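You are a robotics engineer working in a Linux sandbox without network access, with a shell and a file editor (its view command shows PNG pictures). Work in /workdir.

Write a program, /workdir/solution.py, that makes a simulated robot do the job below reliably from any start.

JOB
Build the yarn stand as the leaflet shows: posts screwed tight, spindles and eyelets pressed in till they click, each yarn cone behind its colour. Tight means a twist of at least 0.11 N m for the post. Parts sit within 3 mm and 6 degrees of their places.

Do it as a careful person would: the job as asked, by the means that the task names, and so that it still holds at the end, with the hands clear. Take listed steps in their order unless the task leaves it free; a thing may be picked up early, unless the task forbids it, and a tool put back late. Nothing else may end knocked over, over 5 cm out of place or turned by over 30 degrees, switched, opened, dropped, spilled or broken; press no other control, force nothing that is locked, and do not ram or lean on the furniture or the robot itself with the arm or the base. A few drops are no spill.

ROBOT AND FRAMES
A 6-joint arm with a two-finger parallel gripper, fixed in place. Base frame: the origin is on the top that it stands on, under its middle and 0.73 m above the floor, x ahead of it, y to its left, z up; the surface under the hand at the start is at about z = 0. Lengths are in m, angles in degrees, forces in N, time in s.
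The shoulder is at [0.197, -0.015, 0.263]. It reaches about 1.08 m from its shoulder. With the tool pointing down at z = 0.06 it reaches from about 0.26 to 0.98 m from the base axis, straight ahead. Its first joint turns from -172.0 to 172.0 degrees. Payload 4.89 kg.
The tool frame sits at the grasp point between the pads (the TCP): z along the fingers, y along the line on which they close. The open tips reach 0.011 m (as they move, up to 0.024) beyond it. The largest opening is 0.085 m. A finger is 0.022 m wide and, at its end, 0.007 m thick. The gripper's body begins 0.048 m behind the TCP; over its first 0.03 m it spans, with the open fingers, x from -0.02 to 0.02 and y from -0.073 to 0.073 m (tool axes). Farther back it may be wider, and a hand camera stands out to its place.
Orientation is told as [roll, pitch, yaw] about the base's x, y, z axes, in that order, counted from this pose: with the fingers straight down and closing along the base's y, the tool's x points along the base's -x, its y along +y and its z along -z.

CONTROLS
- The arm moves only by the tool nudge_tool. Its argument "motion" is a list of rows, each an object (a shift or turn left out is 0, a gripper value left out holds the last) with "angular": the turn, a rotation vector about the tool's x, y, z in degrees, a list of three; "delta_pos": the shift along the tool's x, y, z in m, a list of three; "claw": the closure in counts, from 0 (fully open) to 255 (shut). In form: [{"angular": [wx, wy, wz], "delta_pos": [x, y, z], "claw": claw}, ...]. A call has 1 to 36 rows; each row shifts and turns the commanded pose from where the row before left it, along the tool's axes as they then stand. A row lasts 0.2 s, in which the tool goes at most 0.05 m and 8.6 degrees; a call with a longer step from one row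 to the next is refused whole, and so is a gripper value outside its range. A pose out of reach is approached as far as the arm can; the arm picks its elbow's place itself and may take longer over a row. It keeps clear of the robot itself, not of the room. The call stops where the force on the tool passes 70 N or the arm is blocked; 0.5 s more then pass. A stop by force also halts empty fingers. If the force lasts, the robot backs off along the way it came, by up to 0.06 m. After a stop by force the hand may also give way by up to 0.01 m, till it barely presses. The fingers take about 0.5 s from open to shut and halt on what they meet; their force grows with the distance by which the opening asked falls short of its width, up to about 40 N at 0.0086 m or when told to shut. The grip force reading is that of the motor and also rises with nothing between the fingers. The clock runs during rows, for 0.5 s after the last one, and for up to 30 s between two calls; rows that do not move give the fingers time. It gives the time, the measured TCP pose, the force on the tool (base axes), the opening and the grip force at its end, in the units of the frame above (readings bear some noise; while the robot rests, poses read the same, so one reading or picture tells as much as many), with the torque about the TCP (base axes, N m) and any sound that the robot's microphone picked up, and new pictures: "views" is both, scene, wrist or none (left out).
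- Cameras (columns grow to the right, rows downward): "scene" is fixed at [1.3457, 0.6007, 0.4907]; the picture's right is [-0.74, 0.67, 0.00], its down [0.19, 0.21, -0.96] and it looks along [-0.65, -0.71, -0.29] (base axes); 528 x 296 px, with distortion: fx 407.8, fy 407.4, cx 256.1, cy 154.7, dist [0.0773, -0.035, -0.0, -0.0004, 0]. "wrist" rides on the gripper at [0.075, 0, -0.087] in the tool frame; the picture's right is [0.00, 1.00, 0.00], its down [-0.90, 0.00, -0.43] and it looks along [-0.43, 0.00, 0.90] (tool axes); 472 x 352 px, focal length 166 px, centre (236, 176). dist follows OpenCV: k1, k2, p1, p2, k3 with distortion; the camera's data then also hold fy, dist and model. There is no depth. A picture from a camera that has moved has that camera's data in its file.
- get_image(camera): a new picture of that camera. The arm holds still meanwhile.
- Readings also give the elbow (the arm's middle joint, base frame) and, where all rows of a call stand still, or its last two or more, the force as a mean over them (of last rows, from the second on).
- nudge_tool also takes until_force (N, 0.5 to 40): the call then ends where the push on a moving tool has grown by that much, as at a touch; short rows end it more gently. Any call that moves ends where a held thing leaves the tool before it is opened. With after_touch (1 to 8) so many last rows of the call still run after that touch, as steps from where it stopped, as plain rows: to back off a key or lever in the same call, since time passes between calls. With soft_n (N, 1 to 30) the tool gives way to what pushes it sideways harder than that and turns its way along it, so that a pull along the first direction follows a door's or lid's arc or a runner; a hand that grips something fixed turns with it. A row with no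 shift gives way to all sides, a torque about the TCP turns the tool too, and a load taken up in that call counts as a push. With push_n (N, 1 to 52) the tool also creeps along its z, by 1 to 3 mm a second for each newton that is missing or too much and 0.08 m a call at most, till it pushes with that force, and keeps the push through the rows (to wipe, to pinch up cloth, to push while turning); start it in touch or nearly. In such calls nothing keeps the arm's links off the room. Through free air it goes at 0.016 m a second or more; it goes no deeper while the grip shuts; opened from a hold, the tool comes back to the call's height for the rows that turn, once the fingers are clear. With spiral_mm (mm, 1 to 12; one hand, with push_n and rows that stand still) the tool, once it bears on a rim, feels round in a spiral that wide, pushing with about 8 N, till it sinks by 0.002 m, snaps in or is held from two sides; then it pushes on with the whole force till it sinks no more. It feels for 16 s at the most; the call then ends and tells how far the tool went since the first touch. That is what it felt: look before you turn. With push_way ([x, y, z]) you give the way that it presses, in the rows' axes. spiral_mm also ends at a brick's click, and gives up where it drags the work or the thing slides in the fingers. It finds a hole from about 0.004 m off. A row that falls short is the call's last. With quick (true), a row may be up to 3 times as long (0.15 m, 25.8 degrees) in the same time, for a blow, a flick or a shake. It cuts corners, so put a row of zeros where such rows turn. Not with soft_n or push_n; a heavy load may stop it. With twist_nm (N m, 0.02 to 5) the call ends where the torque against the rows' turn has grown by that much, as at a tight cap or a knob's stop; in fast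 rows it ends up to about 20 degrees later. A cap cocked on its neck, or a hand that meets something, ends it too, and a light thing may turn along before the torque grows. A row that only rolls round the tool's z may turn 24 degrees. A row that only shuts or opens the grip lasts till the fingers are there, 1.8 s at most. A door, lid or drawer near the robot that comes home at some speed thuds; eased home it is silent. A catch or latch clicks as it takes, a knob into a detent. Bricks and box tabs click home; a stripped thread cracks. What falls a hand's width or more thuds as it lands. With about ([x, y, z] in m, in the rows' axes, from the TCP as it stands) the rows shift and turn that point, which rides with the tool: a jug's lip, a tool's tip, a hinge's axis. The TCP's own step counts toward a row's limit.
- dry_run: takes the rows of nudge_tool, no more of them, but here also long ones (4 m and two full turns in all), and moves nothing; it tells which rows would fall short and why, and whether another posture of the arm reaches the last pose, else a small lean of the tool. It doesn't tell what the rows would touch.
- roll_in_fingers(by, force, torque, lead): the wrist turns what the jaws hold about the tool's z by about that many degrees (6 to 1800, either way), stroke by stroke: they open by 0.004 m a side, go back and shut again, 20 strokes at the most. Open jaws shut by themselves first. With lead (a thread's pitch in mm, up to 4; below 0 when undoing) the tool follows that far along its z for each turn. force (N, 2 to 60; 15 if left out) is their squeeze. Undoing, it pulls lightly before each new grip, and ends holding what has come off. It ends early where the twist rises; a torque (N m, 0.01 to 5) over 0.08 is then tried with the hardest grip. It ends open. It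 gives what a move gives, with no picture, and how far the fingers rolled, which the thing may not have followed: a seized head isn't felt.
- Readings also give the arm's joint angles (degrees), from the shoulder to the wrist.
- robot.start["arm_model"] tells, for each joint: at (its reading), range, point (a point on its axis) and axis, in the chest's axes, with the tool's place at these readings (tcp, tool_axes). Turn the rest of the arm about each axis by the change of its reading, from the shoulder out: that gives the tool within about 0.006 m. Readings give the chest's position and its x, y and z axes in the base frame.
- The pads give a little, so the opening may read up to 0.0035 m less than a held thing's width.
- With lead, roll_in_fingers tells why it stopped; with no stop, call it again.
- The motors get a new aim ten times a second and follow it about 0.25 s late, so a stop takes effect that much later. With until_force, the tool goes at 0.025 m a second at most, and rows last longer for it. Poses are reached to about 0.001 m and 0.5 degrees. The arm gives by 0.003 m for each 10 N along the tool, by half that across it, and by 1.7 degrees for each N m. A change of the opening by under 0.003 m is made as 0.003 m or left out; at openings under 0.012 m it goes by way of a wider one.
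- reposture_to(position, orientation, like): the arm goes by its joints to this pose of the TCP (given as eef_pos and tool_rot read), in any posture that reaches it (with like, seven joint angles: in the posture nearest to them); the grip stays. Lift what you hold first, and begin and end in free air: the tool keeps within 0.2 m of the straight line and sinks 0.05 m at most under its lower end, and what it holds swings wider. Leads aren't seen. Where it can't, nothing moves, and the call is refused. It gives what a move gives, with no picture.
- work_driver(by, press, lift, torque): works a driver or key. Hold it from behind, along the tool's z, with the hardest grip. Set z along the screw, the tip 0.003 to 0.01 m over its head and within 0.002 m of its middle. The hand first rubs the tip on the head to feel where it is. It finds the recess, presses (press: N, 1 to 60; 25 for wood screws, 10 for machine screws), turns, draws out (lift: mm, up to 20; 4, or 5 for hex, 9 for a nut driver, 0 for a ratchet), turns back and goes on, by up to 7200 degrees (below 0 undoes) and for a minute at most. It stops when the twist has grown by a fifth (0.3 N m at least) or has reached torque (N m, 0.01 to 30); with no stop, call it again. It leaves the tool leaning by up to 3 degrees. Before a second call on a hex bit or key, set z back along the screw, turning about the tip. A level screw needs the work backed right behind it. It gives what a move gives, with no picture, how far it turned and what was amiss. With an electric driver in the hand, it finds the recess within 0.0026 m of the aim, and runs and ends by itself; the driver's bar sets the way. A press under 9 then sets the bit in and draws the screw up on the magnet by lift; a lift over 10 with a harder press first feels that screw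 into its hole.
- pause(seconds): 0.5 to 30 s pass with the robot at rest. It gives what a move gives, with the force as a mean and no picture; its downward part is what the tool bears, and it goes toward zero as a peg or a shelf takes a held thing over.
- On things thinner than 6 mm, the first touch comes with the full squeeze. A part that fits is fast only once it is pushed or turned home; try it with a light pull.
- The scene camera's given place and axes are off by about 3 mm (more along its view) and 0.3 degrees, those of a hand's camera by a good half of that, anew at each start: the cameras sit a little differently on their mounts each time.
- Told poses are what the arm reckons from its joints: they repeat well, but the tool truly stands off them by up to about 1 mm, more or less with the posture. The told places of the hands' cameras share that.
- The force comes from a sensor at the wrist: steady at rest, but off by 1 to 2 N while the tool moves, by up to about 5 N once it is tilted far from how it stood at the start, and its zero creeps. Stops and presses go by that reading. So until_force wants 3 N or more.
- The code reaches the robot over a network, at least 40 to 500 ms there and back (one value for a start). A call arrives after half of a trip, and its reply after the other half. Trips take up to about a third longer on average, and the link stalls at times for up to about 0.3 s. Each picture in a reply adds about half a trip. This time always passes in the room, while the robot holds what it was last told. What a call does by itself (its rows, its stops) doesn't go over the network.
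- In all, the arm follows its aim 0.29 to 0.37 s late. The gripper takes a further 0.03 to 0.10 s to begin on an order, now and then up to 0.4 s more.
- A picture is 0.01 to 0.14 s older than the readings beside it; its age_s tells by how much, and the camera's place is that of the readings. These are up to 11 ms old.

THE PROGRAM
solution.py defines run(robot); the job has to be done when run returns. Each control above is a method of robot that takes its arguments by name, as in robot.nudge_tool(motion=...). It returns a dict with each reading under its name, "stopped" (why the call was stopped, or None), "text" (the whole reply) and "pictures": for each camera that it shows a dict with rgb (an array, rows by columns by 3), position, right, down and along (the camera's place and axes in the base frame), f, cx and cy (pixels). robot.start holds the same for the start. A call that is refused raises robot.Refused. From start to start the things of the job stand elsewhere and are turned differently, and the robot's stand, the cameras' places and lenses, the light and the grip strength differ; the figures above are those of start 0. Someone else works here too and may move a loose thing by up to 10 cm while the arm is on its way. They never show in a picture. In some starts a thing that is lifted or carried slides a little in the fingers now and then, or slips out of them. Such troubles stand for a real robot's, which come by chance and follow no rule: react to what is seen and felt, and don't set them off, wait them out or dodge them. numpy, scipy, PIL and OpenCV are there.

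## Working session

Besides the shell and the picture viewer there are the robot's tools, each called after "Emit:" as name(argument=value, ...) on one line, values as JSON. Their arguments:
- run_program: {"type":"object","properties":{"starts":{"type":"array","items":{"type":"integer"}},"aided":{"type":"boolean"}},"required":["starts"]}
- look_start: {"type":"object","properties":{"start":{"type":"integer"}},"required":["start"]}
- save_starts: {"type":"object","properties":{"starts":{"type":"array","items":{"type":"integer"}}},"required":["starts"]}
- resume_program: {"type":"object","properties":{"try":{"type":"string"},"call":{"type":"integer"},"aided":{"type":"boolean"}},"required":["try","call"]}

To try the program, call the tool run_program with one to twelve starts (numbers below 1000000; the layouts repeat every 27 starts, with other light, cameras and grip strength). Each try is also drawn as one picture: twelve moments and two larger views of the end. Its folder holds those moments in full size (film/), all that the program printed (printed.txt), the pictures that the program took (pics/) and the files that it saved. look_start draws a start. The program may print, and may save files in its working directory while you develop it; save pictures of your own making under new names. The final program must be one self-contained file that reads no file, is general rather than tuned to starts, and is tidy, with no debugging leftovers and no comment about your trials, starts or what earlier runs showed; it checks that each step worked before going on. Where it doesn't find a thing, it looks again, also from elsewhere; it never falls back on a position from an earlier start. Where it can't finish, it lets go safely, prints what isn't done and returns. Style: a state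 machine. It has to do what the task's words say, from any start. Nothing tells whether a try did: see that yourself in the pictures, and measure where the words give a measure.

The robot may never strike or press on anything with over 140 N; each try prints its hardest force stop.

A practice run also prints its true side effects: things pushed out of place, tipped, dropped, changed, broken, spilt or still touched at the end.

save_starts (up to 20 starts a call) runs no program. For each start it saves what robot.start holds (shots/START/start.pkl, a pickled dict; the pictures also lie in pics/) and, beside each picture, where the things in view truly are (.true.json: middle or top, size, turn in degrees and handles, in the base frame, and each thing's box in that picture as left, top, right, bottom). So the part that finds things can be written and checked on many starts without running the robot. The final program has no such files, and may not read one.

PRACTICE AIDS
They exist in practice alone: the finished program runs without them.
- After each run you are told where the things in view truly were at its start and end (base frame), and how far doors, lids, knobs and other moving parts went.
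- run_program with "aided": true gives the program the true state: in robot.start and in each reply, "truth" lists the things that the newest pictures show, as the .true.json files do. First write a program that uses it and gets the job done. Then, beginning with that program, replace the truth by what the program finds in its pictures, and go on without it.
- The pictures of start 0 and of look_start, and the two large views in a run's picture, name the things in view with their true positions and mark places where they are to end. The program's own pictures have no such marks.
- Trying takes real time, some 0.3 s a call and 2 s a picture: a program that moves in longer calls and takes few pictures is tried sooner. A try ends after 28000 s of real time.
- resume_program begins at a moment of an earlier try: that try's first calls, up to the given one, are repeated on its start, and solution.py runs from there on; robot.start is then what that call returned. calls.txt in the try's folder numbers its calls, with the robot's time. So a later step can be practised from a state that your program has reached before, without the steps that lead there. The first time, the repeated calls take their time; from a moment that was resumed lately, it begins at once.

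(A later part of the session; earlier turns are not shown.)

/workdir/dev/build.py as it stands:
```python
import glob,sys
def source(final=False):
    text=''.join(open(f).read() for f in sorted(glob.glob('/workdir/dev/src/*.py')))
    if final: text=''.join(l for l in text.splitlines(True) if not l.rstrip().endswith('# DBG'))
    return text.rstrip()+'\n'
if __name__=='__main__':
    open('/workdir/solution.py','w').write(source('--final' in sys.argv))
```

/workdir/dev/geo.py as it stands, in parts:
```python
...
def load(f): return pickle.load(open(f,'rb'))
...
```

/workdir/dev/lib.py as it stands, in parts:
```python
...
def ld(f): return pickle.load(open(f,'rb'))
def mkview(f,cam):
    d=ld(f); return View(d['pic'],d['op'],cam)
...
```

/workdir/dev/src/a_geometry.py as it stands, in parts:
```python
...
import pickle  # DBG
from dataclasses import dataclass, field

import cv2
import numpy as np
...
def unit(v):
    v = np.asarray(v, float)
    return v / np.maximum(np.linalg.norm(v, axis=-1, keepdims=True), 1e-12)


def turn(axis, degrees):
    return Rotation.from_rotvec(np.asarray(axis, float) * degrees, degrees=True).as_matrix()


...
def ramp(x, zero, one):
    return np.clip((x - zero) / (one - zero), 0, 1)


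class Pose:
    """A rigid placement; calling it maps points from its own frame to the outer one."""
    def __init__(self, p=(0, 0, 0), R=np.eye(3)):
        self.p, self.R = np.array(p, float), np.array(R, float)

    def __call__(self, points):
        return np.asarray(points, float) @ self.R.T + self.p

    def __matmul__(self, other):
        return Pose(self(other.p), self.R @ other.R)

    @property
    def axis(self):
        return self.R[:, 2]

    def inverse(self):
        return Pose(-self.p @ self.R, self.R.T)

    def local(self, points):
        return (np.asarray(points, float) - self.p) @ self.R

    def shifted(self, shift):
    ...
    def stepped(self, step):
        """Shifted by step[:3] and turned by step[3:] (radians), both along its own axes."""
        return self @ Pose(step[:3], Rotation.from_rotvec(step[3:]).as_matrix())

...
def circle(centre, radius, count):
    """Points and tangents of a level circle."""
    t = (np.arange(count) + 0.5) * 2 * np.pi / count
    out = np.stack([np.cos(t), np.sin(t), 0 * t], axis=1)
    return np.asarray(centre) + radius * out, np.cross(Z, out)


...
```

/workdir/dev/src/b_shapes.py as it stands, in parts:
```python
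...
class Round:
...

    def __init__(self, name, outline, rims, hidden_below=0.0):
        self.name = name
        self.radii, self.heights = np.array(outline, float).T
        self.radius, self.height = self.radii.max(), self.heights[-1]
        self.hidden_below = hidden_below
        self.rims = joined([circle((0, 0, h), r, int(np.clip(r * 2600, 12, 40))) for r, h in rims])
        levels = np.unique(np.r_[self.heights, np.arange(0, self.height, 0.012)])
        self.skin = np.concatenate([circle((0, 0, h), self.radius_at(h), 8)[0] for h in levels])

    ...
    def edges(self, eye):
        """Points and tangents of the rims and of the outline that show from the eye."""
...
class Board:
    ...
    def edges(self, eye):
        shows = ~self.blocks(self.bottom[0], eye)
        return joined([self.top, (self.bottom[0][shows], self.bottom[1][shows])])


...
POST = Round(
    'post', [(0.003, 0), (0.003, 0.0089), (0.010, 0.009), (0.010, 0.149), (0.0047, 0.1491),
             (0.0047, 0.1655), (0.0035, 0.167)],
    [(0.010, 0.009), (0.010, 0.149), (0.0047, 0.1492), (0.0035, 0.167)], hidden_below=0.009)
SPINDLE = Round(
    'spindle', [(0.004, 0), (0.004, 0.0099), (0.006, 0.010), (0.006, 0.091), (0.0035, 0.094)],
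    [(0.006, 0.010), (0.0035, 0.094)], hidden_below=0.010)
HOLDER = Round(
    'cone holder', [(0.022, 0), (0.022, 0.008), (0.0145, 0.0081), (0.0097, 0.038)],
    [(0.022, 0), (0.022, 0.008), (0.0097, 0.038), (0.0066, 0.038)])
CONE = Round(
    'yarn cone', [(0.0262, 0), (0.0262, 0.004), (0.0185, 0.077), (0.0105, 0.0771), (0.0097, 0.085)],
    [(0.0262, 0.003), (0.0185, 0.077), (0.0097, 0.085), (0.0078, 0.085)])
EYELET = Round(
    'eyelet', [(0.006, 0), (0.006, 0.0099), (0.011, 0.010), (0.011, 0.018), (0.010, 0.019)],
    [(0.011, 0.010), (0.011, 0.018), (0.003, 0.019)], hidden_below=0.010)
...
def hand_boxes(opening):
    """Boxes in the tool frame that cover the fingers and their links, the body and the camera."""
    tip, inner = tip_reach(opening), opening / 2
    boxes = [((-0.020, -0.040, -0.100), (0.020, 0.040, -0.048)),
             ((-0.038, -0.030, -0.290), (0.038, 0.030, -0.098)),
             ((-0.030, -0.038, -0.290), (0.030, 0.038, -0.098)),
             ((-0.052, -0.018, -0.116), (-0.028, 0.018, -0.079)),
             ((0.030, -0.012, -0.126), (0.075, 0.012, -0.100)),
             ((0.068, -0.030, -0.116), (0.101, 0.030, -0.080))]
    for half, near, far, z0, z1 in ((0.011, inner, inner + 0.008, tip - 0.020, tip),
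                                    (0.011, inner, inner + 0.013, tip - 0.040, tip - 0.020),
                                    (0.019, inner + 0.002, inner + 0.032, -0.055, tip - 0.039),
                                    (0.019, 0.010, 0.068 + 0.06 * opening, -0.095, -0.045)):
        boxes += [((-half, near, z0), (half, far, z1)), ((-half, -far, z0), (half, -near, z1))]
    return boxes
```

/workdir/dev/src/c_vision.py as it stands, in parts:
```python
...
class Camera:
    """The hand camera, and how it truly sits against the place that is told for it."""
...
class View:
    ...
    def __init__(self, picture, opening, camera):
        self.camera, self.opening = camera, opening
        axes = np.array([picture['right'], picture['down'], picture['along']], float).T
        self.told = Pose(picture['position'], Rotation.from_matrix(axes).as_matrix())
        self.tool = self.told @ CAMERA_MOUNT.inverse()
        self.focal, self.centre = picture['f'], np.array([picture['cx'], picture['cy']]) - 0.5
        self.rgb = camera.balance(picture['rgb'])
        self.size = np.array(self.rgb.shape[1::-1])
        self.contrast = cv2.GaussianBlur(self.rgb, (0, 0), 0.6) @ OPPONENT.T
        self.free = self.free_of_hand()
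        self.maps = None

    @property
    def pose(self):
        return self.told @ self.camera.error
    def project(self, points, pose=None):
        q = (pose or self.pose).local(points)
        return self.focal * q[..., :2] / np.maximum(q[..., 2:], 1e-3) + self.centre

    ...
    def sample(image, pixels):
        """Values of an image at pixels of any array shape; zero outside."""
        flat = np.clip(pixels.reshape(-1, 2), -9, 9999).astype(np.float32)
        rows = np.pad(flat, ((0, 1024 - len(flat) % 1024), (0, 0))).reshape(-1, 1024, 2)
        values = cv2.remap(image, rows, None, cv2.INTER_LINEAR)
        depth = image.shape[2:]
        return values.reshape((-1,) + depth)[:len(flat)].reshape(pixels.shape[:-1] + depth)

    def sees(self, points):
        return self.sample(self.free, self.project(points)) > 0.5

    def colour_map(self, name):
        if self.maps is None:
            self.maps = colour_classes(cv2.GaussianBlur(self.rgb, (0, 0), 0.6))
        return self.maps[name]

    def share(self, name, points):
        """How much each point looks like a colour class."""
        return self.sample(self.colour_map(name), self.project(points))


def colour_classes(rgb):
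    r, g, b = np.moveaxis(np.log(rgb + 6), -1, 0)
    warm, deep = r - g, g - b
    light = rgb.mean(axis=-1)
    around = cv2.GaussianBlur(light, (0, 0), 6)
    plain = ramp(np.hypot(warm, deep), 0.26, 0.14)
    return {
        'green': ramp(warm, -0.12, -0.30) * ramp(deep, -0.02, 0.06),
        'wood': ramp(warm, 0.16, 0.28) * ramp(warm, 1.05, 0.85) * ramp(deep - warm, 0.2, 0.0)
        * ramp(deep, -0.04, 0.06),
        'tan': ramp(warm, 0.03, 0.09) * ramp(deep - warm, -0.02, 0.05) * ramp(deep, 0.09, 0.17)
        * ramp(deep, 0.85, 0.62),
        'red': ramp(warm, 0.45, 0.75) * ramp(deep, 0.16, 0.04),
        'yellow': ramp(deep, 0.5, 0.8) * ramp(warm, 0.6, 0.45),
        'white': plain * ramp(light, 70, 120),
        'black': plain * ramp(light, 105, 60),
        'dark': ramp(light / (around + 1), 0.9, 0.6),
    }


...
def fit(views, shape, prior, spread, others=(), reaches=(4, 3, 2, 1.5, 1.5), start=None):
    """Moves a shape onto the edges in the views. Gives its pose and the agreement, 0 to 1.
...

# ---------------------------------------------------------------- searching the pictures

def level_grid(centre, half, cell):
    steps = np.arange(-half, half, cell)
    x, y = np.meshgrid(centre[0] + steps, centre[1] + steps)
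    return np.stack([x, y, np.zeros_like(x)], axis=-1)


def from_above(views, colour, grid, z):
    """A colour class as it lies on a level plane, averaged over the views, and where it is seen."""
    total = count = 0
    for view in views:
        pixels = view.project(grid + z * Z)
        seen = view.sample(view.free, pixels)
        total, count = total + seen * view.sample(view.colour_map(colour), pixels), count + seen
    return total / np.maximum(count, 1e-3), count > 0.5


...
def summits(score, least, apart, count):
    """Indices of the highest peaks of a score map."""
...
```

View /workdir/dev/v.png

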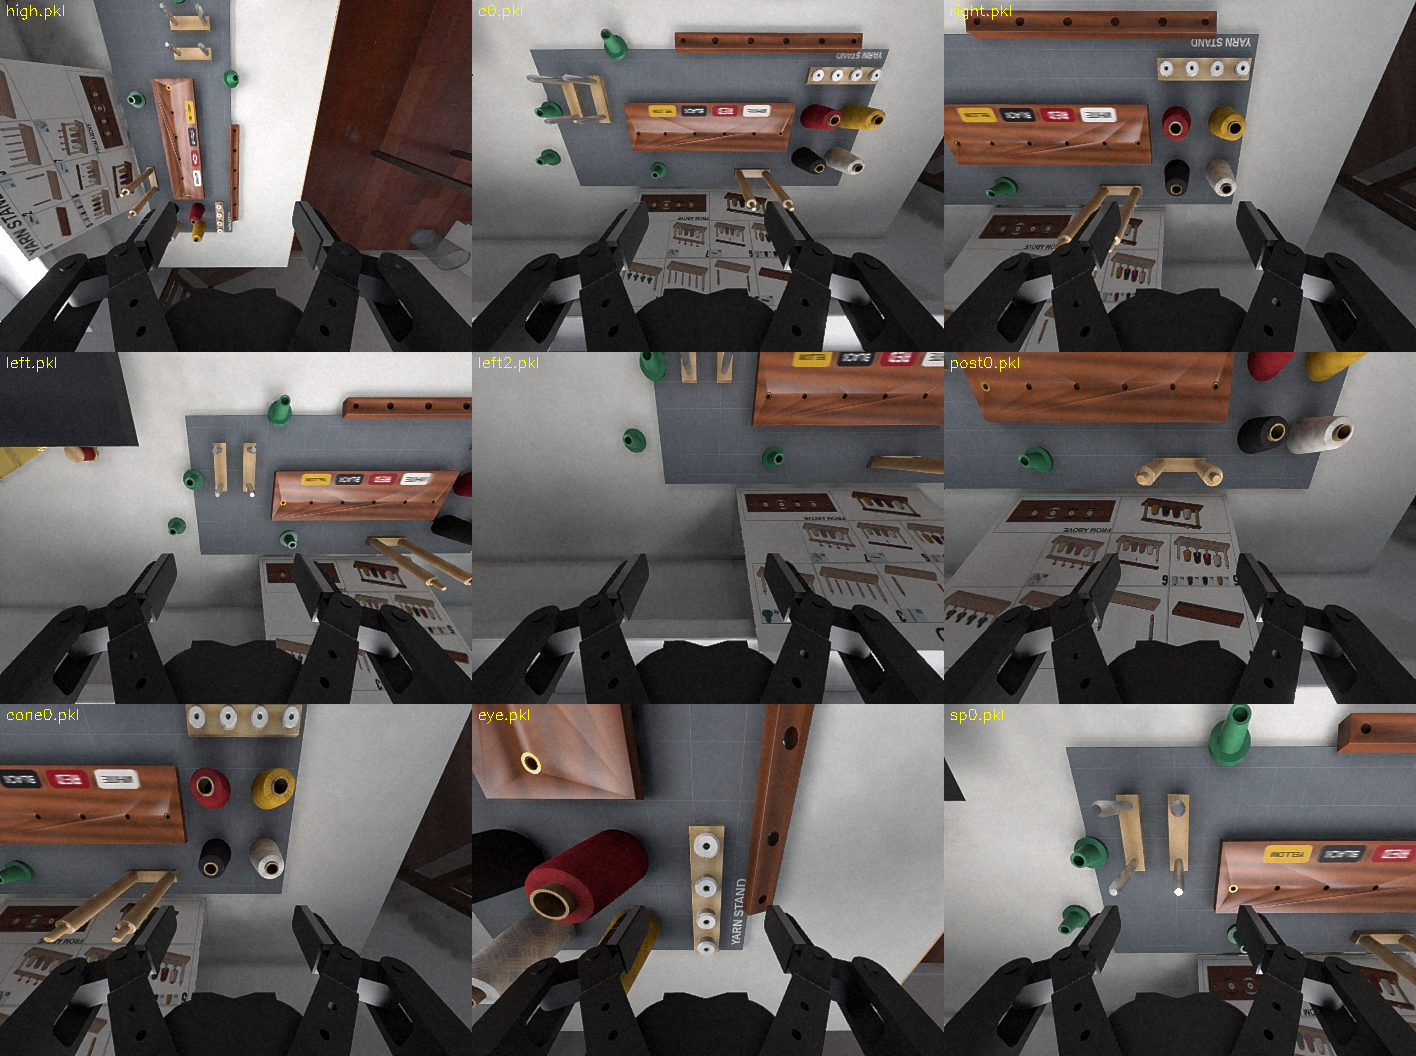

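```bash
cd /workdir && cat dev/e7.py | head -70; grep -n "T \[" runs/011_start0/printed.txt | sed -n 1,60p | cut -c1-210; ls runs; ls runs/011_start0 runs/012_start0 runs/010_start0 runs/009_start0
```

```text
def run(robot):
    a = Arm(robot)
    for i in range(3):
        r = a.take(robot.roll_in_fingers(by=1800, force=25, torque=0.18, lead=1.0)); a.show('roll'); print('   ', r['text'].split('chest axes')[1].split('\n',1)[1:], r['stopped'])
        if r['stopped']: break
    a.sync(); a.snap('tight')
    a.go(a.cp + [0,0,0.07], claw=130); a.show('up')
    a.go(a.cp, rpy(0,0,-60))
    a.go([0.295, -0.292, 0.23], rpy(0,0,-90), claw=160)
    a.go([0.295, -0.292, 0.13]); a.show('above')
    a.go([0.295, -0.292, 0.09], step=0.02); a.show('down')
    a.nudge([{'claw':255}]); a.show('grip'); a.snap('grip')
    a.go([0.295, -0.292, 0.13], step=0.02); a.show('lift'); a.snap('lift')
    H = np.array([0.5056, -0.3294])
    a.go([*H, 0.13], rpy(0,0,-90)); a.show('over')
    a.go([*H, 0.114], step=0.01); a.show('near'); a.snap('near')
    a.go([*H, 0.09], step=0.002, until_force=4); a.show('touch')
    for f in (6,6,6,6,6,6):
        a.go(a.cp - [0,0,f*0.0003], step=0.002); a.show('press')
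        if a.r['wrist_force'][2] > 45: break
    a.snap('pressed')
    a.go(a.cp + [0,0,0.016], step=0.002, until_force=40); a.show('pull')
1:down 157.3 [0.254, -0.4062, 0.052] [0.2, 0.3, -90.4] F [-0.2, 0.1, 0.4] T [-0.02, -0.03, 0.0] op 0.0504 0.0 j7 8.4  
2:grip 159.0 [0.2539, -0.4061, 0.0522] [0.2, 0.3, -90.4] F [0.1, -0.6, 0.4] T [0.05, 0.02, 0.0] op 0.0229 39.5 j7 8.4  {'mean force': [-0.01, -0.15, 0.56]}
3:lift 160.9 [0.2544, -0.4056, 0.1772] [0.2, 0.3, -90.4] F [-0.1, -0.3, -0.5] T [0.02, -0.01, -0.02] op 0.0229 40.0 j7 8.5  
4:over 163.1 [0.5062, -0.3285, 0.1661] [0.2, 0.3, -90.4] F [-0.5, -0.1, -0.1] T [-0.01, -0.07, 0.0] op 0.0229 39.4 j7 39.8  
5:in 165.6 [0.5054, -0.329, 0.1403] [0.2, 0.3, -90.4] F [-0.2, -0.1, 0.5] T [-0.06, 0.06, 0.01] op 0.0229 39.7 j7 39.8  
6:seat 167.9 [0.5057, -0.3289, 0.1126] [0.1, 0.3, -90.4] F [-0.6, -0.5, 0.0] T [-0.01, 0.04, -0.01] op 0.0229 39.2 j7 39.8 stopped in row 8: the force on the tool changed by as much as was asked; the commanded 
7:grip 177.4 [0.6213, -0.4365, 0.1507] [-0.2, 0.2, 0.0] F [-0.6, 0.2, 2.7] T [-0.04, 0.01, -0.01] op 0.02 40.1 j7 -48.7  {'mean force': [-0.47, 0.06, 1.53]}
8:lift 178.6 [0.6201, -0.437, 0.1899] [-0.1, 0.2, 0.0] F [-0.1, 0.0, -0.6] T [-0.01, 0.0, -0.02] op 0.02 40.1 j7 -48.8  
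9:over 183.6 [0.3724, -0.329, 0.1745] [0.1, 0.0, 100.0] F [0.3, -0.6, -0.1] T [0.07, 0.03, -0.01] op 0.02 39.8 j7 -163.5  
10:touch 185.5 [0.372, -0.3288, 0.1648] [0.1, -0.1, 99.9] F [-0.2, 0.2, 1.3] T [0.04, 0.03, -0.01] op 0.02 39.8 j7 -163.6 stopped in row 7: the force on the tool changed by as much as was asked; the commanded p
11:turn 190.0 [0.3717, -0.3289, 0.164] [0.1, -0.1, 129.8] F [-4.2, -0.3, 1.7] T [0.19, 0.07, 0.01] op 0.02 40.0 j7 166.6  
12:regrip 195.9 [0.3726, -0.3297, 0.1636] [0.0, -0.1, 92.1] F [-1.2, -0.4, 0.3] T [0.0, 0.06, 0.0] op 0.0196 39.0 j7 -155.9  {'mean force': [-0.44, -0.3, 0.35]}
13:turn 199.7 [0.3722, -0.3296, 0.1628] [0.1, -0.1, 144.0] F [-0.5, 0.0, 3.3] T [0.03, 0.0, 0.01] op 0.0196 39.8 j7 152.4  
14:regrip 205.1 [0.3727, -0.3291, 0.1616] [0.1, -0.1, 83.3] F [-1.9, 0.0, 0.5] T [0.0, 0.03, -0.04] op 0.0196 39.7 j7 -146.9  {'mean force': [-1.03, 0.07, 0.42]}
15:turn 209.3 [0.3721, -0.3293, 0.1605] [0.1, -0.1, 135.0] F [-2.9, 2.4, 4.3] T [0.02, -0.01, 0.01] op 0.0196 39.5 j7 161.3  
16:regrip 215.3 [0.3725, -0.3297, 0.1594] [0.1, -0.1, 97.2] F [-1.9, -0.1, 0.4] T [-0.04, 0.08, 0.01] op 0.02 39.5 j7 -160.8  {'mean force': [-1.06, 0.02, 0.46]}
17:turn 223.2 [0.3724, -0.3299, 0.1585] [0.0, -0.1, 169.0] F [-1.1, 0.4, 3.6] T [0.01, -0.02, 0.02] op 0.02 39.7 j7 127.3  
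18:regrip 228.3 [0.3725, -0.3298, 0.1572] [0.0, -0.1, 85.1] F [-1.2, 0.0, 1.2] T [-0.04, 0.01, 0.0] op 0.02 39.8 j7 -148.8  {'mean force': [-0.72, 0.04, 0.85]}
19:turn 234.2 [0.3726, -0.3299, 0.1565] [0.0, -0.2, -110.6] F [0.2, 0.1, 0.8] T [0.04, -0.01, -0.18] op 0.0196 39.9 j7 47.0 stopped in row 26: the torque grew by the amount asked; the commanded pose is now the 
20:more 235.5 [0.3726, -0.3298, 0.1565] [0.0, -0.2, -110.8] F [-0.1, 0.1, 0.5] T [0.01, 0.0, 0.11] op 0.0196 39.5 j7 47.2  {'mean force': [-0.04, 0.02, 0.48]}
21:more 236.8 [0.3726, -0.3298, 0.1565] [0.0, -0.2, -111.8] F [-0.3, 0.1, 0.5] T [-0.01, -0.04, 0.18] op 0.02 40.3 j7 48.2  {'mean force': [-0.2, 0.13, 0.4]}
22:more 238.1 [0.3726, -0.3298, 0.1565] [0.0, -0.2, -112.9] F [-0.3, 0.0, 0.4] T [0.0, -0.03, 0.15] op 0.02 40.2 j7 49.3  {'mean force': [-0.38, 0.2, 0.37]}
23:back 243.8 [0.3728, -0.3299, 0.2361] [0.0, -0.2, -90.2] F [0.0, 0.0, 0.2] T [0.01, 0.0, -0.01] op 0.0405 0.0 j7 26.7  
24:down 250.9 [0.7803, -0.2917, 0.0853] [0.0, 0.0, -0.1] F [0.2, 0.3, 0.6] T [-0.03, 0.03, 0.01] op 0.0651 0.0 j7 -31.9  
25:grip 252.0 [0.7802, -0.2917, 0.0855] [0.0, 0.0, -0.1] F [-0.4, -0.4, 1.3] T [0.01, 0.01, 0.0] op 0.0405 7.8 j7 -31.9  {'mean force': [-0.2, 0.03, 1.25]}
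26:lift 253.9 [0.7796, -0.2496, 0.2108] [0.0, 0.0, -0.1] F [-0.2, -0.3, -0.7] T [0.05, -0.03, -0.02] op 0.0405 7.7 j7 -29.2  
27:over 257.3 [0.5057, -0.3299, 0.2053] [0.2, -0.1, -0.1] F [-0.4, 0.4, -0.3] T [-0.07, -0.04, 0.0] op 0.0405 7.6 j7 -50.5  
28:seat 262.1 [0.5062, -0.3293, 0.115] [0.0, 0.0, -0.1] F [0.2, 0.1, 0.4] T [-0.02, 0.04, 0.0] op 0.0405 7.9 j7 -50.4 stopped in row 21: the force on the tool changed by as much as was asked; the commanded po {
29:down 268.1 [0.5349, -0.2062, 0.0342] [0.1, 0.0, -0.1] F [0.0, 0.0, 0.4] T [0.0, 0.0, 0.0] op 0.0552 0.1 j7 -38.4  
30:grip 269.4 [0.5349, -0.2063, 0.0342] [0.0, 0.0, -0.1] F [-1.0, 0.6, 1.0] T [-0.04, -0.3, 0.07] op 0.0299 40.1 j7 -38.4  {'mean force': [-0.25, 0.19, 0.88]}
31:lift 271.7 [0.5353, -0.2068, 0.2255] [0.0, 0.0, -0.1] F [-0.2, 0.0, -1.2] T [0.0, -0.03, -0.02] op 0.0299 39.8 j7 -38.5  
32:over 273.6 [0.5408, -0.3292, 0.2203] [0.0, 0.0, -0.1] F [-0.6, 0.1, -0.9] T [-0.02, -0.07, -0.01] op 0.0299 39.9 j7 -47.7  
33:seat 277.4 [0.5408, -0.3297, 0.1964] [0.0, 0.0, 0.0] F [-0.2, -0.1, 0.9] T [0.0, 0.0, 0.01] op 0.0299 40.0 j7 -47.7 stopped in row 15: the force on the tool changed by as much as was asked; the commanded po 
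002_start1
004_start0
005_start0
006_start0
007_start0
008_start0
009_start0
010_start0
011_start0
012_start0
013_start1
013_start17
013_start18
013_start20
013_start4
013_start5
013_start6
013_start9
runs/009_start0:
calls.txt
film
film.png
grip.pkl
over.pkl
pics
printed.txt
solution.py
touch.pkl
turned.pkl

runs/010_start0:
calls.txt
film
film.png
grip.pkl
lift.pkl
near.pkl
pics
pressed.pkl
printed.txt
solution.py
tight.pkl

runs/011_start0:
bgrip.pkl
blift.pkl
bover.pkl
bseat.pkl
calls.txt
cdone.pkl
cgrip.pkl
clift.pkl
cseat.pkl
film
film.png
hdone.pkl
hgrip.pkl
hlift.pkl
hover.pkl
hseat.pkl
pics
printed.txt
solution.py

runs/012_start0:
bar0.pkl
bar1.pkl
calls.txt
e0.pkl
edone.pkl
egrip.pkl
elift.pkl
eover.pkl
etouch.pkl
film
film.png
hand0.pkl
hand1.pkl
hand2.pkl
pics
pressed.pkl
printed.txt
solution.py
```

```bash
cd /workdir && python -c "
import pickle
d=pickle.load(open('shots/0/start.pkl','rb'))
print(d['arm_model']); print(d.keys()); print({k:v for k,v in d['pictures']['wrist'].items() if k!='rgb'})"
```

```text
{'at': [-96.13, 19.14, 0.0, 85.38, 104.58, 90.0, -96.07], 'range': [[-170.0, 170.0], [-95.0, 112.0], [0.0, 0.0], [2.0, 164.0], [-66.0, 273.0], [-170.0, 170.0], [-175.0, 175.0]], 'point': [[0.06, 0.0, 0.0], [0.1972, -0.0147, 0.0], [0.1972, -0.0147, 0.0], [0.0521, -0.1393, 0.4016], [0.0116, -0.5166, 0.3033], [0.1379, -0.5301, 0.3033], [0.1272, -0.6297, 0.2034]], 'axis': [[0.0, 0.0, 1.0], [0.9943, -0.1067, 0.0], [0.0, 0.0, 0.0], [0.9943, -0.1067, 0.0], [-0.9943, 0.1067, 0.0], [0.1067, 0.9943, -0.0011], [-0.0001, -0.0011, -1.0]], 'slides': [False, False, False, False, False, False, False], 'tcp': [0.1272, -0.6298, 0.0614], 'tool_axes': [[-1.0, 0.001, 0.0001], [0.001, 1.0, -0.0011], [-0.0001, -0.0011, -1.0]]}
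dict_keys(['stopped', 'text', 'time', 'eef_pos', 'tool_rot', 'wrist_force', 'ft_torque', 'opening', 'grasp_force', 'joint angles', 'elbow', 'chest position', 'chest axes', 'pictures', 'arm_model'])
{'position': array([ 0.052 , -0.6293,  0.4112]), 'right': array([ 1.0e-04,  1.0e+00, -1.1e-03]), 'down': array([9.021e-01, 4.000e-04, 4.314e-01]), 'along': array([ 0.4314, -0.001 , -0.9021]), 'f': 165.6, 'cx': 236.0, 'cy': 176.0, 'age_s': 0.117}
```

```bash
cd /workdir && cat > dev/t_mask.py <<'EOF'
from lib import *
cam=Camera(); ims=[]
for f in ('009_start0/over','010_start0/near','011_start0/hover','011_start0/clift','011_start0/bover','012_start0/elift','013_start6/eye','011_start0/cdone'):
    v=mkview(f'runs/{f}.pkl',cam)
    im=cv2.resize(np.clip(255*(v.rgb/255)**0.6,0,255).astype(np.uint8)[140:,86:386,::-1],None,fx=1.6,fy=1.6,interpolation=cv2.INTER_CUBIC)
    m=cv2.resize(v.free[140:,86:386],None,fx=1.6,fy=1.6)>0.5
    c,_=cv2.findContours(m.astype(np.uint8),cv2.RETR_LIST,cv2.CHAIN_APPROX_NONE); cv2.drawContours(im,c,-1,(0,255,255),1)
    ims.append(im)
cv2.imwrite('dev/v.png',tile(ims,3))
EOF
python dev/t_mask.py
```

```text
(no output)
```

View /workdir/dev/v.png

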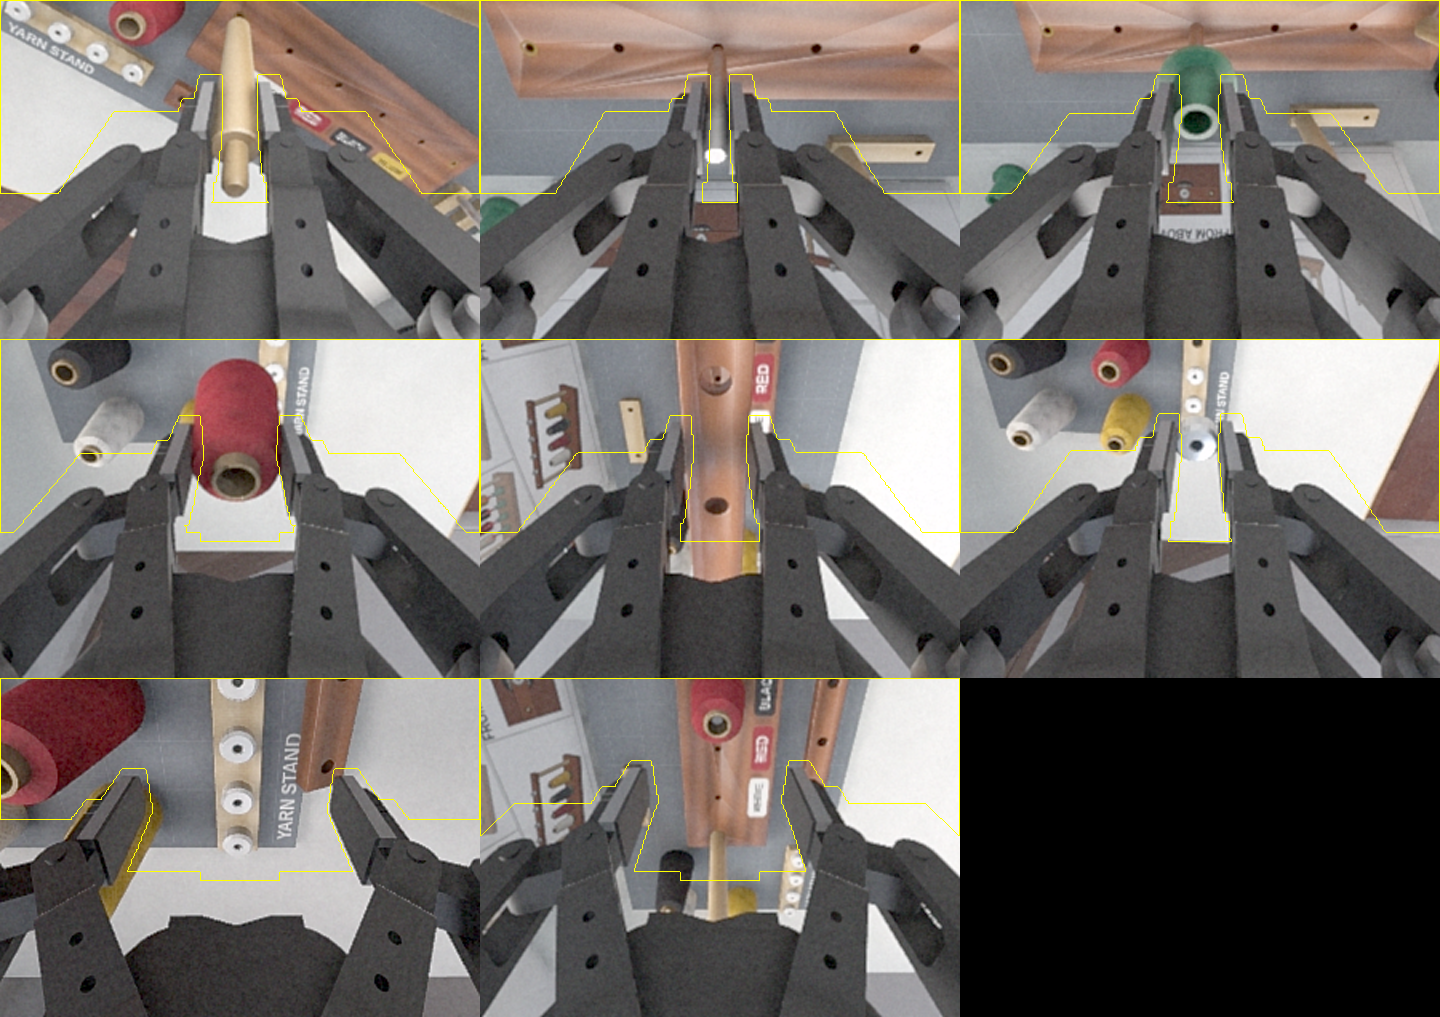

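```bash
cd /workdir && python - <<'EOF'
import re
p='dev/src/b_shapes.py'; s=open(p).read()
s=s.replace("""                                    (0.019, inner + 0.002, inner + 0.032, -0.055, tip - 0.039),
""","""                                    (0.008, inner + 0.002, inner + 0.043, -0.055, tip - 0.040),
                                    (0.019, inner + 0.002, inner + 0.016, -0.055, tip - 0.049),
""")
s=s.replace("""    def __init__(self, name, outline, rims, hidden_below=0.0):
        self.name = name
""","""    def __init__(self, name, outline, rims, hidden_below=0.0):
        self.name = name
""")
open(p,'w').write(s)
p='dev/src/c_vision.py'; s=open(p).read()
s=s.replace("""        self.maps = None

    @property
    def pose(self):""","""
    @property
    def pose(self):""")
s=s.replace("""    def colour_map(self, name):
        if self.maps is None:
            self.maps = colour_classes(cv2.GaussianBlur(self.rgb, (0, 0), 0.6))
        return self.maps[name]

    def share(self, name, points):
        \"\"\"How much each point looks like a colour class.\"\"\"
        return self.sample(self.colour_map(name), self.project(points))
""","""    @cached_property
    def colours(self):
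        return colour_classes(cv2.GaussianBlur(self.rgb, (0, 0), 0.6))

    @cached_property
    def gradients(self):
        \"\"\"The products xx, xy and yy of the relative contrast gradient at each pixel.\"\"\"
        level = cv2.GaussianBlur(self.contrast[..., 0], (0, 0), 2)[..., None] + 40
        gy, gx = (2 * g / level for g in np.gradient(self.contrast, axis=(0, 1)))
        products = np.stack([(gx * gx).sum(-1), (gx * gy).sum(-1), (gy * gy).sum(-1)], axis=-1)
        return cv2.GaussianBlur(products, (0, 0), 0.6)

    def edge_strength(self, points, tangents):
        \"\"\"How clearly an edge runs through each point along its tangent, and whether it is seen.\"\"\"
        pixels = self.project(points)
        tx, ty = np.moveaxis(unit(self.project(points + 1e-3 * tangents) - pixels), -1, 0)
        xx, xy, yy = np.moveaxis(self.sample(self.gradients, pixels), -1, 0)
        along = np.maximum(xx * tx * tx + 2 * xy * tx * ty + yy * ty * ty, 0)
        across = np.maximum(xx + yy - along, 0)
        seen = self.sample(self.free, pixels)
        return seen * ramp(np.sqrt(across) - np.sqrt(along), 0.01, 0.16), seen
""")
i=s.index("# ---------------------------------------------------------------- searching the pictures")
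open(p,'w').write(s[:i])
search=s[i:].replace("view.colour_map(colour)","view.colours[colour]")
search+='''

def colour_share(views, colour, points):
    """How much the points (in the last but one axis) look like a colour class, over all views."""
    total = count = 0
    for view in views:
        pixels = view.project(points)
        seen = view.sample(view.free, pixels)
        total = total + (seen * view.sample(view.colours[colour], pixels)).sum(axis=-1)
        count = count + seen.sum(axis=-1)
    return total / np.maximum(count, 1)


def outline_score(views, shape, feet):
    """How well the views show the outline of a round shape standing at each of these feet."""
    total, count = np.zeros(len(feet)), np.zeros(len(feet))
    for view in views:
        eye = view.pose.p - feet
        rings = np.round(np.hypot(eye[:, 0], eye[:, 1]) / (0.15 * eye[0, 2]))
        in_sight = view.sees(feet + shape.height / 2 * Z) & (rings < 12)
        for ring in np.unique(rings[in_sight]):
            pick = np.flatnonzero(in_sight & (rings == ring))
            points, tangents = shape.edges(eye[0, 2] * np.array([0.15 * ring + 0.001, 0, 1]))
            every = len(points) // 40 + 1
            toward = unit(eye[pick] * [1, 1, 0])
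            axes = np.stack([toward, np.cross(Z, toward), np.tile(Z, (len(pick), 1))], axis=1)
            strength, seen = view.edge_strength(feet[pick, None] + points[::every] @ axes,
                                                tangents[::every] @ axes)
            total[pick] += strength.mean(axis=1)
            count[pick] += seen.mean(axis=1)
    return total / (count + 0.3)


def find_standing(views, shape, centre, half, count):
    """Rough poses at which parts of this shape seem to stand, the likeliest first."""
    foot, cell, colours, samples = SEARCH[shape]
    grid = level_grid(centre, half, cell) + foot * Z
    hint = np.max([colour_share(views, c, grid[:, :, None] + samples) for c in colours], axis=0)
    hint = cv2.dilate(np.float32(hint), np.ones((3, 3), np.uint8))
    likely = hint > max(0.25, np.sort(hint, axis=None)[-min(hint.size, 12000)])
    score = np.zeros(hint.shape)
    if likely.any():
        score[likely] = outline_score(views, shape, grid[likely])
    return [(Pose(grid[i]),score[i],hint[i]) for i in summits(score, 0.12, int(0.012 / cell), count)]


# For each shape: the height of its foot, the step of the search, and colours that show at or near it.
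SEARCH = {
    POST: (0.011, 0.002, ['tan'], np.outer([0.03, 0.08, 0.13], Z)),
    SPINDLE: (0.010, 0.002, ['tan'], circle(0.01 * Z, 0.009, 4)[0]),
    HOLDER: (0.004, 0.003, ['green'], np.outer([0.005, 0.02], Z)),
    CONE: (0.008, 0.003, ['tan'], circle(0.085 * Z, 0.009, 4)[0]),
    EYELET: (0.010, 0.002, ['tan'], circle(0.01 * Z, 0.014, 4)[0]),
}
'''
open('dev/src/d_search.py','w').write(search)
p='dev/src/a_geometry.py'; s=open(p).read()
s=s.replace("from dataclasses import dataclass, field\n","from dataclasses import dataclass\nfrom functools import cached_property\n")
open(p,'w').write(s)
EOF
cat >> dev/lib.py <<'EOF'
cals=ld('/workdir/dev/cals.pkl')
def calcam(s):
    cam=Camera(); cam.gains=cals[s][0]; cam.error=Pose().stepped(cals[s][1]); return cam,Pose(cals[s][2],cals[s][3])
SH={'post':POST,'cone spindle':SPINDLE,'cone holder':HOLDER,'yarn cone':CONE,'eyelet':EYELET}
def truths(s):
    kit=ld(f'/workdir/runs/013_start{s}/kit.pkl'); out={k:[] for k in SH.values()}
    for t in kit['truth']:
        if t['name'] in SH and t['name']!='eyelet': out[SH[t['name']]].append(np.array(t['centre']))
    out[EYELET]=[kit['o']+turn(Z,kit['yaw'])@[u,0.117,0.0195] for u in (.23,.27,.31,.35)]
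    return out
EOF
cat > dev/t_col.py <<'EOF'
from lib import *
ims=[]
for s in (1,4,5,6,9,17,18,20):
    cam,b=calcam(s); v=mkview(f'runs/013_start{s}/c0.pkl',cam)
    c=v.colours
    im=np.clip(v.rgb,0,255).astype(np.uint8)[20:220,40:440,::-1]
    m=(np.stack([c['yellow'],np.maximum(c['green'],c['tan']),np.maximum(c['red'],c['tan'])],-1)*255).astype(np.uint8)[20:220,40:440]
    ims+=[im.copy(),m]
cv2.imwrite('dev/v.png',tile(ims,4))
EOF
python dev/t_col.py
```

```text
(no output)
```

View /workdir/dev/v.png

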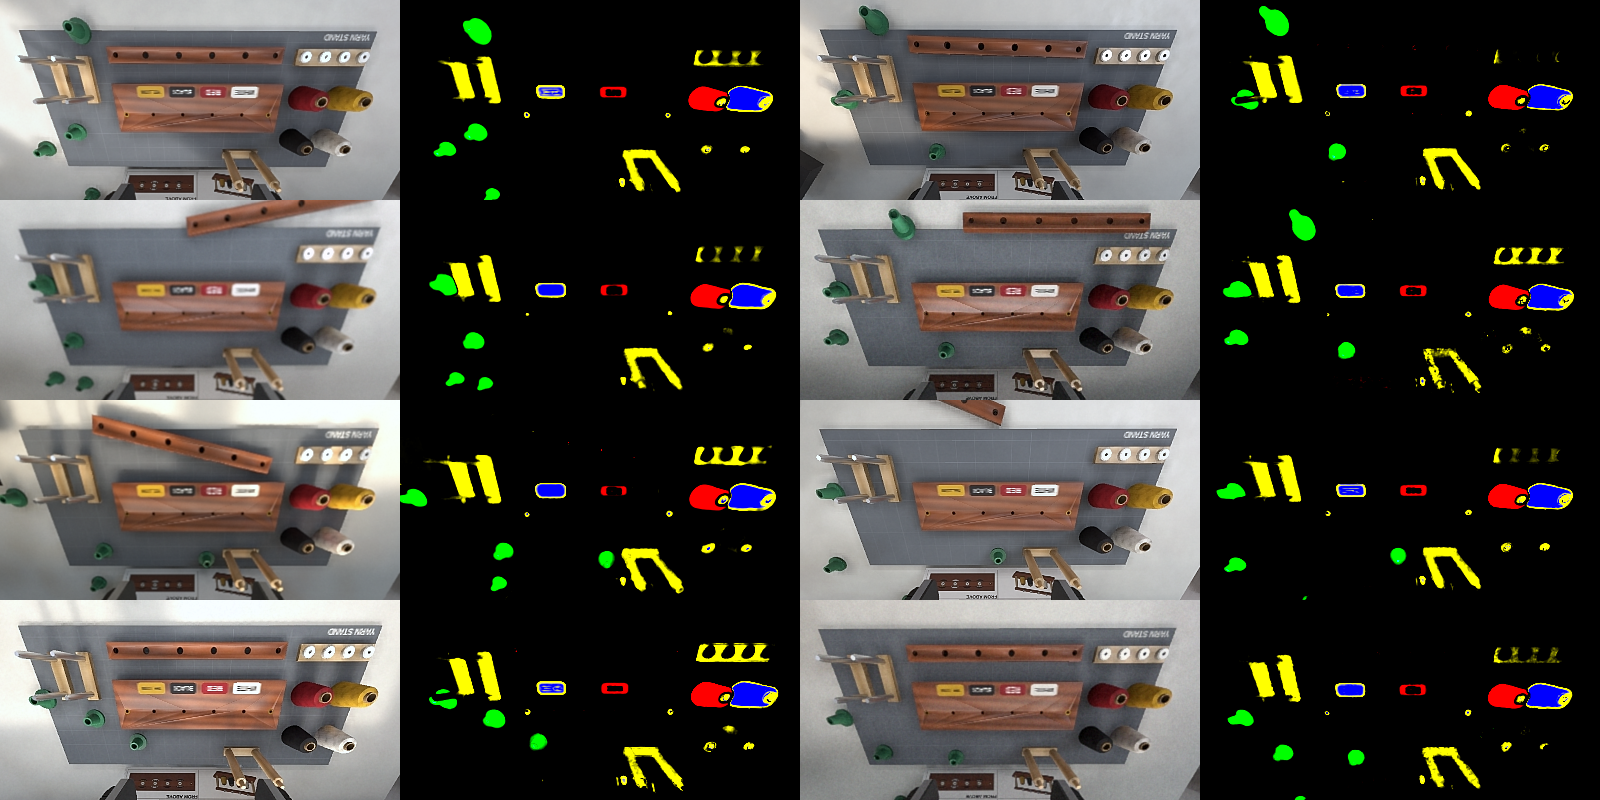

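```bash
cd /workdir && python - <<'EOF'
p='dev/src/c_vision.py'; s=open(p).read()
s=s.replace("""ramp(warm, 0.03, 0.09) * ramp(deep - warm, -0.02, 0.05) * ramp(deep, 0.09, 0.17)""","""ramp(warm, 0.01, 0.06) * ramp(deep - warm, -0.03, 0.03) * ramp(deep, 0.05, 0.12)""")
open(p,'w').write(s)
EOF
cat > dev/t_find.py <<'EOF'
from lib import *
for s in (1,4,5,6,9,17,18,20):
    cam,b=calcam(s); vs=[mkview(f'runs/013_start{s}/{n}.pkl',cam) for n in ('high','c0','right','left','left2')]
    T=truths(s); print('==',s)
    for sh in T:
        t=time.time(); c=find_standing(vs,sh,b.p,0.6,len(T[sh])+3); t=time.time()-t
        o=[]
        for p,sc,h in c:
            q,a=fit(vs,sh,p,[0.003,0.003,0.003 if sh is HOLDER else 0]+([10,10,0] if sh is HOLDER else [0,0,0]),reaches=(2,1.5,1.5))
            d=min(np.linalg.norm(q(Z*sh.height/2)-x) for x in T[sh])*1000
            o.append(('%.2f/%.1f/%.2f'%(sc,h,a))+(':%.1f'%d if d<8 else ':X'))
        print('  %-11s %.1fs'%(sh.name,t),' '.join(o))
EOF
python dev/t_find.py
```

```text
== 1
  post        0.7s 0.66/1.0/0.79:0.7 0.64/1.0/0.74:0.6 0.45/0.4/0.36:X 0.41/0.3/0.40:X 0.41/0.4/0.38:X
  spindle     0.6s 0.63/1.0/0.86:0.3 0.59/1.0/0.49:X 0.56/0.4/0.49:X 0.54/1.0/0.79:0.9 0.54/1.0/0.46:X 0.52/0.7/0.36:X 0.52/1.0/0.80:0.5
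  cone holder 0.1s 0.80/1.0/0.71:1.3 0.79/1.0/0.69:1.2 0.78/1.0/0.84:0.5 0.72/1.0/0.84:0.9 0.27/1.0/0.33:X 0.26/1.0/0.27:X 0.24/1.0/0.28:X
  yarn cone   0.3s 0.86/0.9/0.76:1.0 0.83/0.4/0.80:0.6 0.76/0.9/0.73:0.8 0.64/0.5/0.62:1.1 0.40/0.4/0.32:X 0.39/0.4/0.32:X 0.37/0.5/0.35:X
  eyelet      0.7s 0.80/0.6/0.68:0.1 0.76/0.7/0.68:0.6 0.76/0.7/0.59:0.8 0.63/0.6/0.60:0.5 0.53/0.7/0.42:X 0.49/0.6/0.42:X 0.48/0.7/0.40:X
== 4
  post        0.6s 0.66/1.0/0.75:2.2 0.63/1.0/0.80:2.4 0.44/0.9/0.44:X 0.43/0.3/0.41:X 0.42/0.3/0.33:X
  spindle     0.6s 0.60/0.5/0.49:X 0.58/0.5/0.52:X 0.58/0.8/0.82:0.4 0.54/1.0/0.42:X 0.52/0.9/0.73:1.1 0.51/0.3/0.52:X 0.51/0.8/0.38:X
  cone holder 0.1s 0.78/0.8/0.70:0.5 0.74/0.7/0.55:2.8 0.73/1.0/0.71:2.3 0.61/1.0/0.70:2.8 0.29/1.0/0.34:X 0.26/1.0/0.32:X 0.24/1.0/0.31:X
  yarn cone   0.3s 0.86/0.3/0.71:1.7 0.84/0.6/0.73:2.0 0.81/0.8/0.65:2.0 0.60/0.5/0.59:2.4 0.40/0.4/0.41:X 0.37/0.4/0.34:X 0.35/0.3/0.30:X
  eyelet      0.7s 0.76/0.4/0.68:1.9 0.74/0.3/0.65:1.4 0.67/0.3/0.69:1.5 0.59/0.6/0.43:X 0.55/0.4/0.42:X 0.50/0.6/0.42:X 0.49/0.3/0.49:X
== 5
  post        0.6s 0.54/1.0/0.61:1.4 0.49/1.0/0.61:1.5 0.38/0.7/0.44:X 0.36/0.9/0.26:X 0.35/0.7/0.26:X
  spindle     0.7s 0.48/0.7/0.37:X 0.47/1.0/0.37:X 0.47/0.4/0.33:X 0.47/0.8/0.74:0.6 0.44/0.4/0.29:X 0.44/0.4/0.24:X 0.43/1.0/0.34:X
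  cone holder 0.1s 0.75/1.0/0.61:1.5 0.72/1.0/0.60:1.1 0.70/1.0/0.57:1.2 0.66/1.0/0.66:1.5 0.30/1.0/0.29:X 0.26/1.0/0.22:X 0.22/1.0/0.24:X
  yarn cone   0.3s 0.81/0.9/0.62:2.2 0.77/0.4/0.65:1.5 0.73/0.9/0.56:2.8 0.55/0.3/0.47:0.6 0.35/0.6/0.32:X 0.33/0.3/0.35:X 0.32/0.4/0.26:X
  eyelet      0.6s 0.74/0.5/0.70:1.2 0.67/0.6/0.65:1.3 0.63/0.6/0.59:1.6 0.57/0.3/0.48:X 0.52/0.5/0.56:1.9 0.48/0.6/0.39:X 0.47/0.6/0.39:X
== 6
  post        0.6s 0.74/1.0/0.80:1.0 0.66/1.0/0.82:0.8 0.42/0.9/0.41:X 0.40/0.3/0.33:X 0.40/0.4/0.47:X
  spindle     0.6s 0.66/1.0/0.49:X 0.64/0.9/0.82:0.5 0.57/1.0/0.80:0.5 0.56/0.9/0.47:X 0.55/0.9/0.80:0.6 0.53/0.7/0.44:X 0.47/0.3/0.45:X
  cone holder 0.1s 0.79/1.0/0.75:0.4 0.77/1.0/0.85:0.4 0.74/1.0/0.78:0.6 0.62/1.0/0.56:7.0 0.43/1.0/0.38:7.1 0.29/1.0/0.29:X 0.26/1.0/0.31:X
  yarn cone   0.3s 0.87/0.3/0.80:0.8 0.86/0.8/0.82:1.1 0.80/0.9/0.73:0.9 0.71/0.6/0.65:2.4 0.37/0.4/0.39:X 0.36/0.6/0.37:X 0.36/0.5/0.34:X
  eyelet      0.7s 0.78/0.9/0.67:0.8 0.76/0.9/0.72:0.8 0.74/0.8/0.77:0.5 0.62/0.7/0.58:0.6 0.57/0.4/0.38:X 0.54/0.5/0.47:X 0.54/0.5/0.46:X
== 9
  post        0.6s 0.68/1.0/0.68:3.1 0.67/1.0/0.68:3.3 0.44/0.8/0.37:X 0.41/1.0/0.32:X 0.40/0.3/0.28:X
  spindle     0.6s 0.58/1.0/0.46:X 0.53/0.8/0.37:X 0.52/1.0/0.56:1.4 0.51/1.0/0.38:X 0.50/0.8/0.40:X 0.49/1.0/0.64:1.1 0.48/0.5/0.37:X
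  cone holder 0.1s 0.75/1.0/0.62:3.0 0.71/1.0/0.62:1.3 0.66/1.0/0.58:2.6 0.57/1.0/0.65:2.3 0.25/1.0/0.27:X 0.23/1.0/0.20:X 0.23/0.9/0.37:X
  yarn cone   0.3s 0.83/0.5/0.65:2.2 0.80/1.0/0.73:3.0 0.75/0.9/0.58:2.8 0.73/0.8/0.55:3.6 0.38/0.6/0.33:X 0.37/0.8/0.35:X 0.36/0.3/0.30:X
  eyelet      0.6s 0.79/0.8/0.64:2.2 0.73/0.9/0.60:1.4 0.71/0.8/0.60:2.8 0.55/0.8/0.51:2.5 0.50/0.4/0.41:X 0.49/0.4/0.32:X 0.46/0.9/0.42:X
== 17
  post        0.6s 0.72/1.0/0.83:0.5 0.67/1.0/0.76:0.7 0.48/0.3/0.43:X 0.48/0.7/0.41:X 0.44/0.9/0.37:X
  spindle     0.5s 0.64/0.8/0.82:1.1 0.54/0.3/0.49:X 0.54/1.0/0.44:X 0.53/0.4/0.51:X 0.53/0.9/0.85:1.1 0.53/0.9/0.77:0.3 0.53/0.4/0.52:X
  cone holder 0.1s 0.81/1.0/0.79:1.9 0.80/0.8/0.59:3.2 0.76/1.0/0.80:0.6 0.63/1.0/0.77:0.9 0.35/0.3/0.40:X 0.33/1.0/0.44:X 0.30/0.3/0.35:X
  yarn cone   0.3s 0.87/0.9/0.81:1.3 0.85/0.4/0.79:0.6 0.78/0.9/0.70:1.3 0.66/0.6/0.66:2.0 0.38/0.3/0.46:X 0.35/0.4/0.26:X 0.35/0.4/0.29:X
  eyelet      0.7s 0.78/0.6/0.77:1.0 0.75/0.6/0.84:0.8 0.72/0.5/0.82:0.7 0.63/0.4/0.75:0.8 0.55/0.4/0.47:X 0.50/0.4/0.51:X 0.49/0.6/0.49:X
== 18
  post        0.6s 0.73/1.0/0.77:1.8 0.71/1.0/0.82:2.0 0.43/0.9/0.38:X 0.43/0.5/0.40:X 0.43/0.3/0.46:X
  spindle     0.6s 0.63/1.0/0.44:X 0.62/0.9/0.83:0.9 0.61/1.0/0.38:X 0.57/0.9/0.78:0.4 0.56/1.0/0.79:0.9 0.50/0.8/0.38:X 0.50/0.4/0.27:X
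  cone holder 0.1s 0.79/1.0/0.84:1.4 0.77/0.9/0.80:0.8 0.77/1.0/0.80:2.3 0.74/1.0/0.85:1.5 0.32/0.3/0.39:X 0.28/1.0/0.35:X 0.27/1.0/0.27:X
  yarn cone   0.3s 0.87/0.8/0.76:1.9 0.85/0.3/0.76:1.8 0.77/0.9/0.70:2.6 0.73/0.6/0.65:2.4 0.39/0.3/0.41:X 0.38/0.5/0.39:X 0.37/0.4/0.38:X
  eyelet      0.5s 0.78/0.8/0.76:1.7 0.74/0.9/0.76:1.7 0.73/0.8/0.77:1.8 0.64/0.7/0.65:1.7 0.59/0.5/0.56:X 0.54/0.6/0.46:X 0.51/0.5/0.49:X
== 20
  post        0.6s 0.63/1.0/0.75:1.9 0.61/1.0/0.71:2.0 0.39/0.9/0.29:X 0.39/0.4/0.39:X 0.39/0.8/0.37:X
  spindle     0.6s 0.68/0.9/0.80:0.3 0.59/1.0/0.44:X 0.51/0.9/0.72:0.4 0.50/1.0/0.38:X 0.49/0.8/0.31:X 0.48/0.9/0.68:0.4 0.48/0.3/0.45:X
  cone holder 0.1s 0.76/0.8/0.55:1.9 0.74/1.0/0.79:1.2 0.65/1.0/0.68:0.5 0.64/1.0/0.71:2.2 0.24/1.0/0.27:X 0.22/1.0/0.32:X 0.22/0.8/0.26:X
  yarn cone   0.3s 0.86/0.3/0.75:1.7 0.83/1.0/0.78:2.1 0.78/0.9/0.66:2.2 0.62/0.6/0.54:3.2 0.36/0.3/0.29:X 0.36/0.5/0.33:X 0.33/0.3/0.37:X
  eyelet      0.5s 0.79/0.7/0.62:1.3 0.75/0.7/0.67:1.4 0.74/0.7/0.62:2.0 0.60/0.6/0.56:2.0 0.52/0.5/0.42:X 0.49/0.6/0.44:X 0.46/0.9/0.49:X
```

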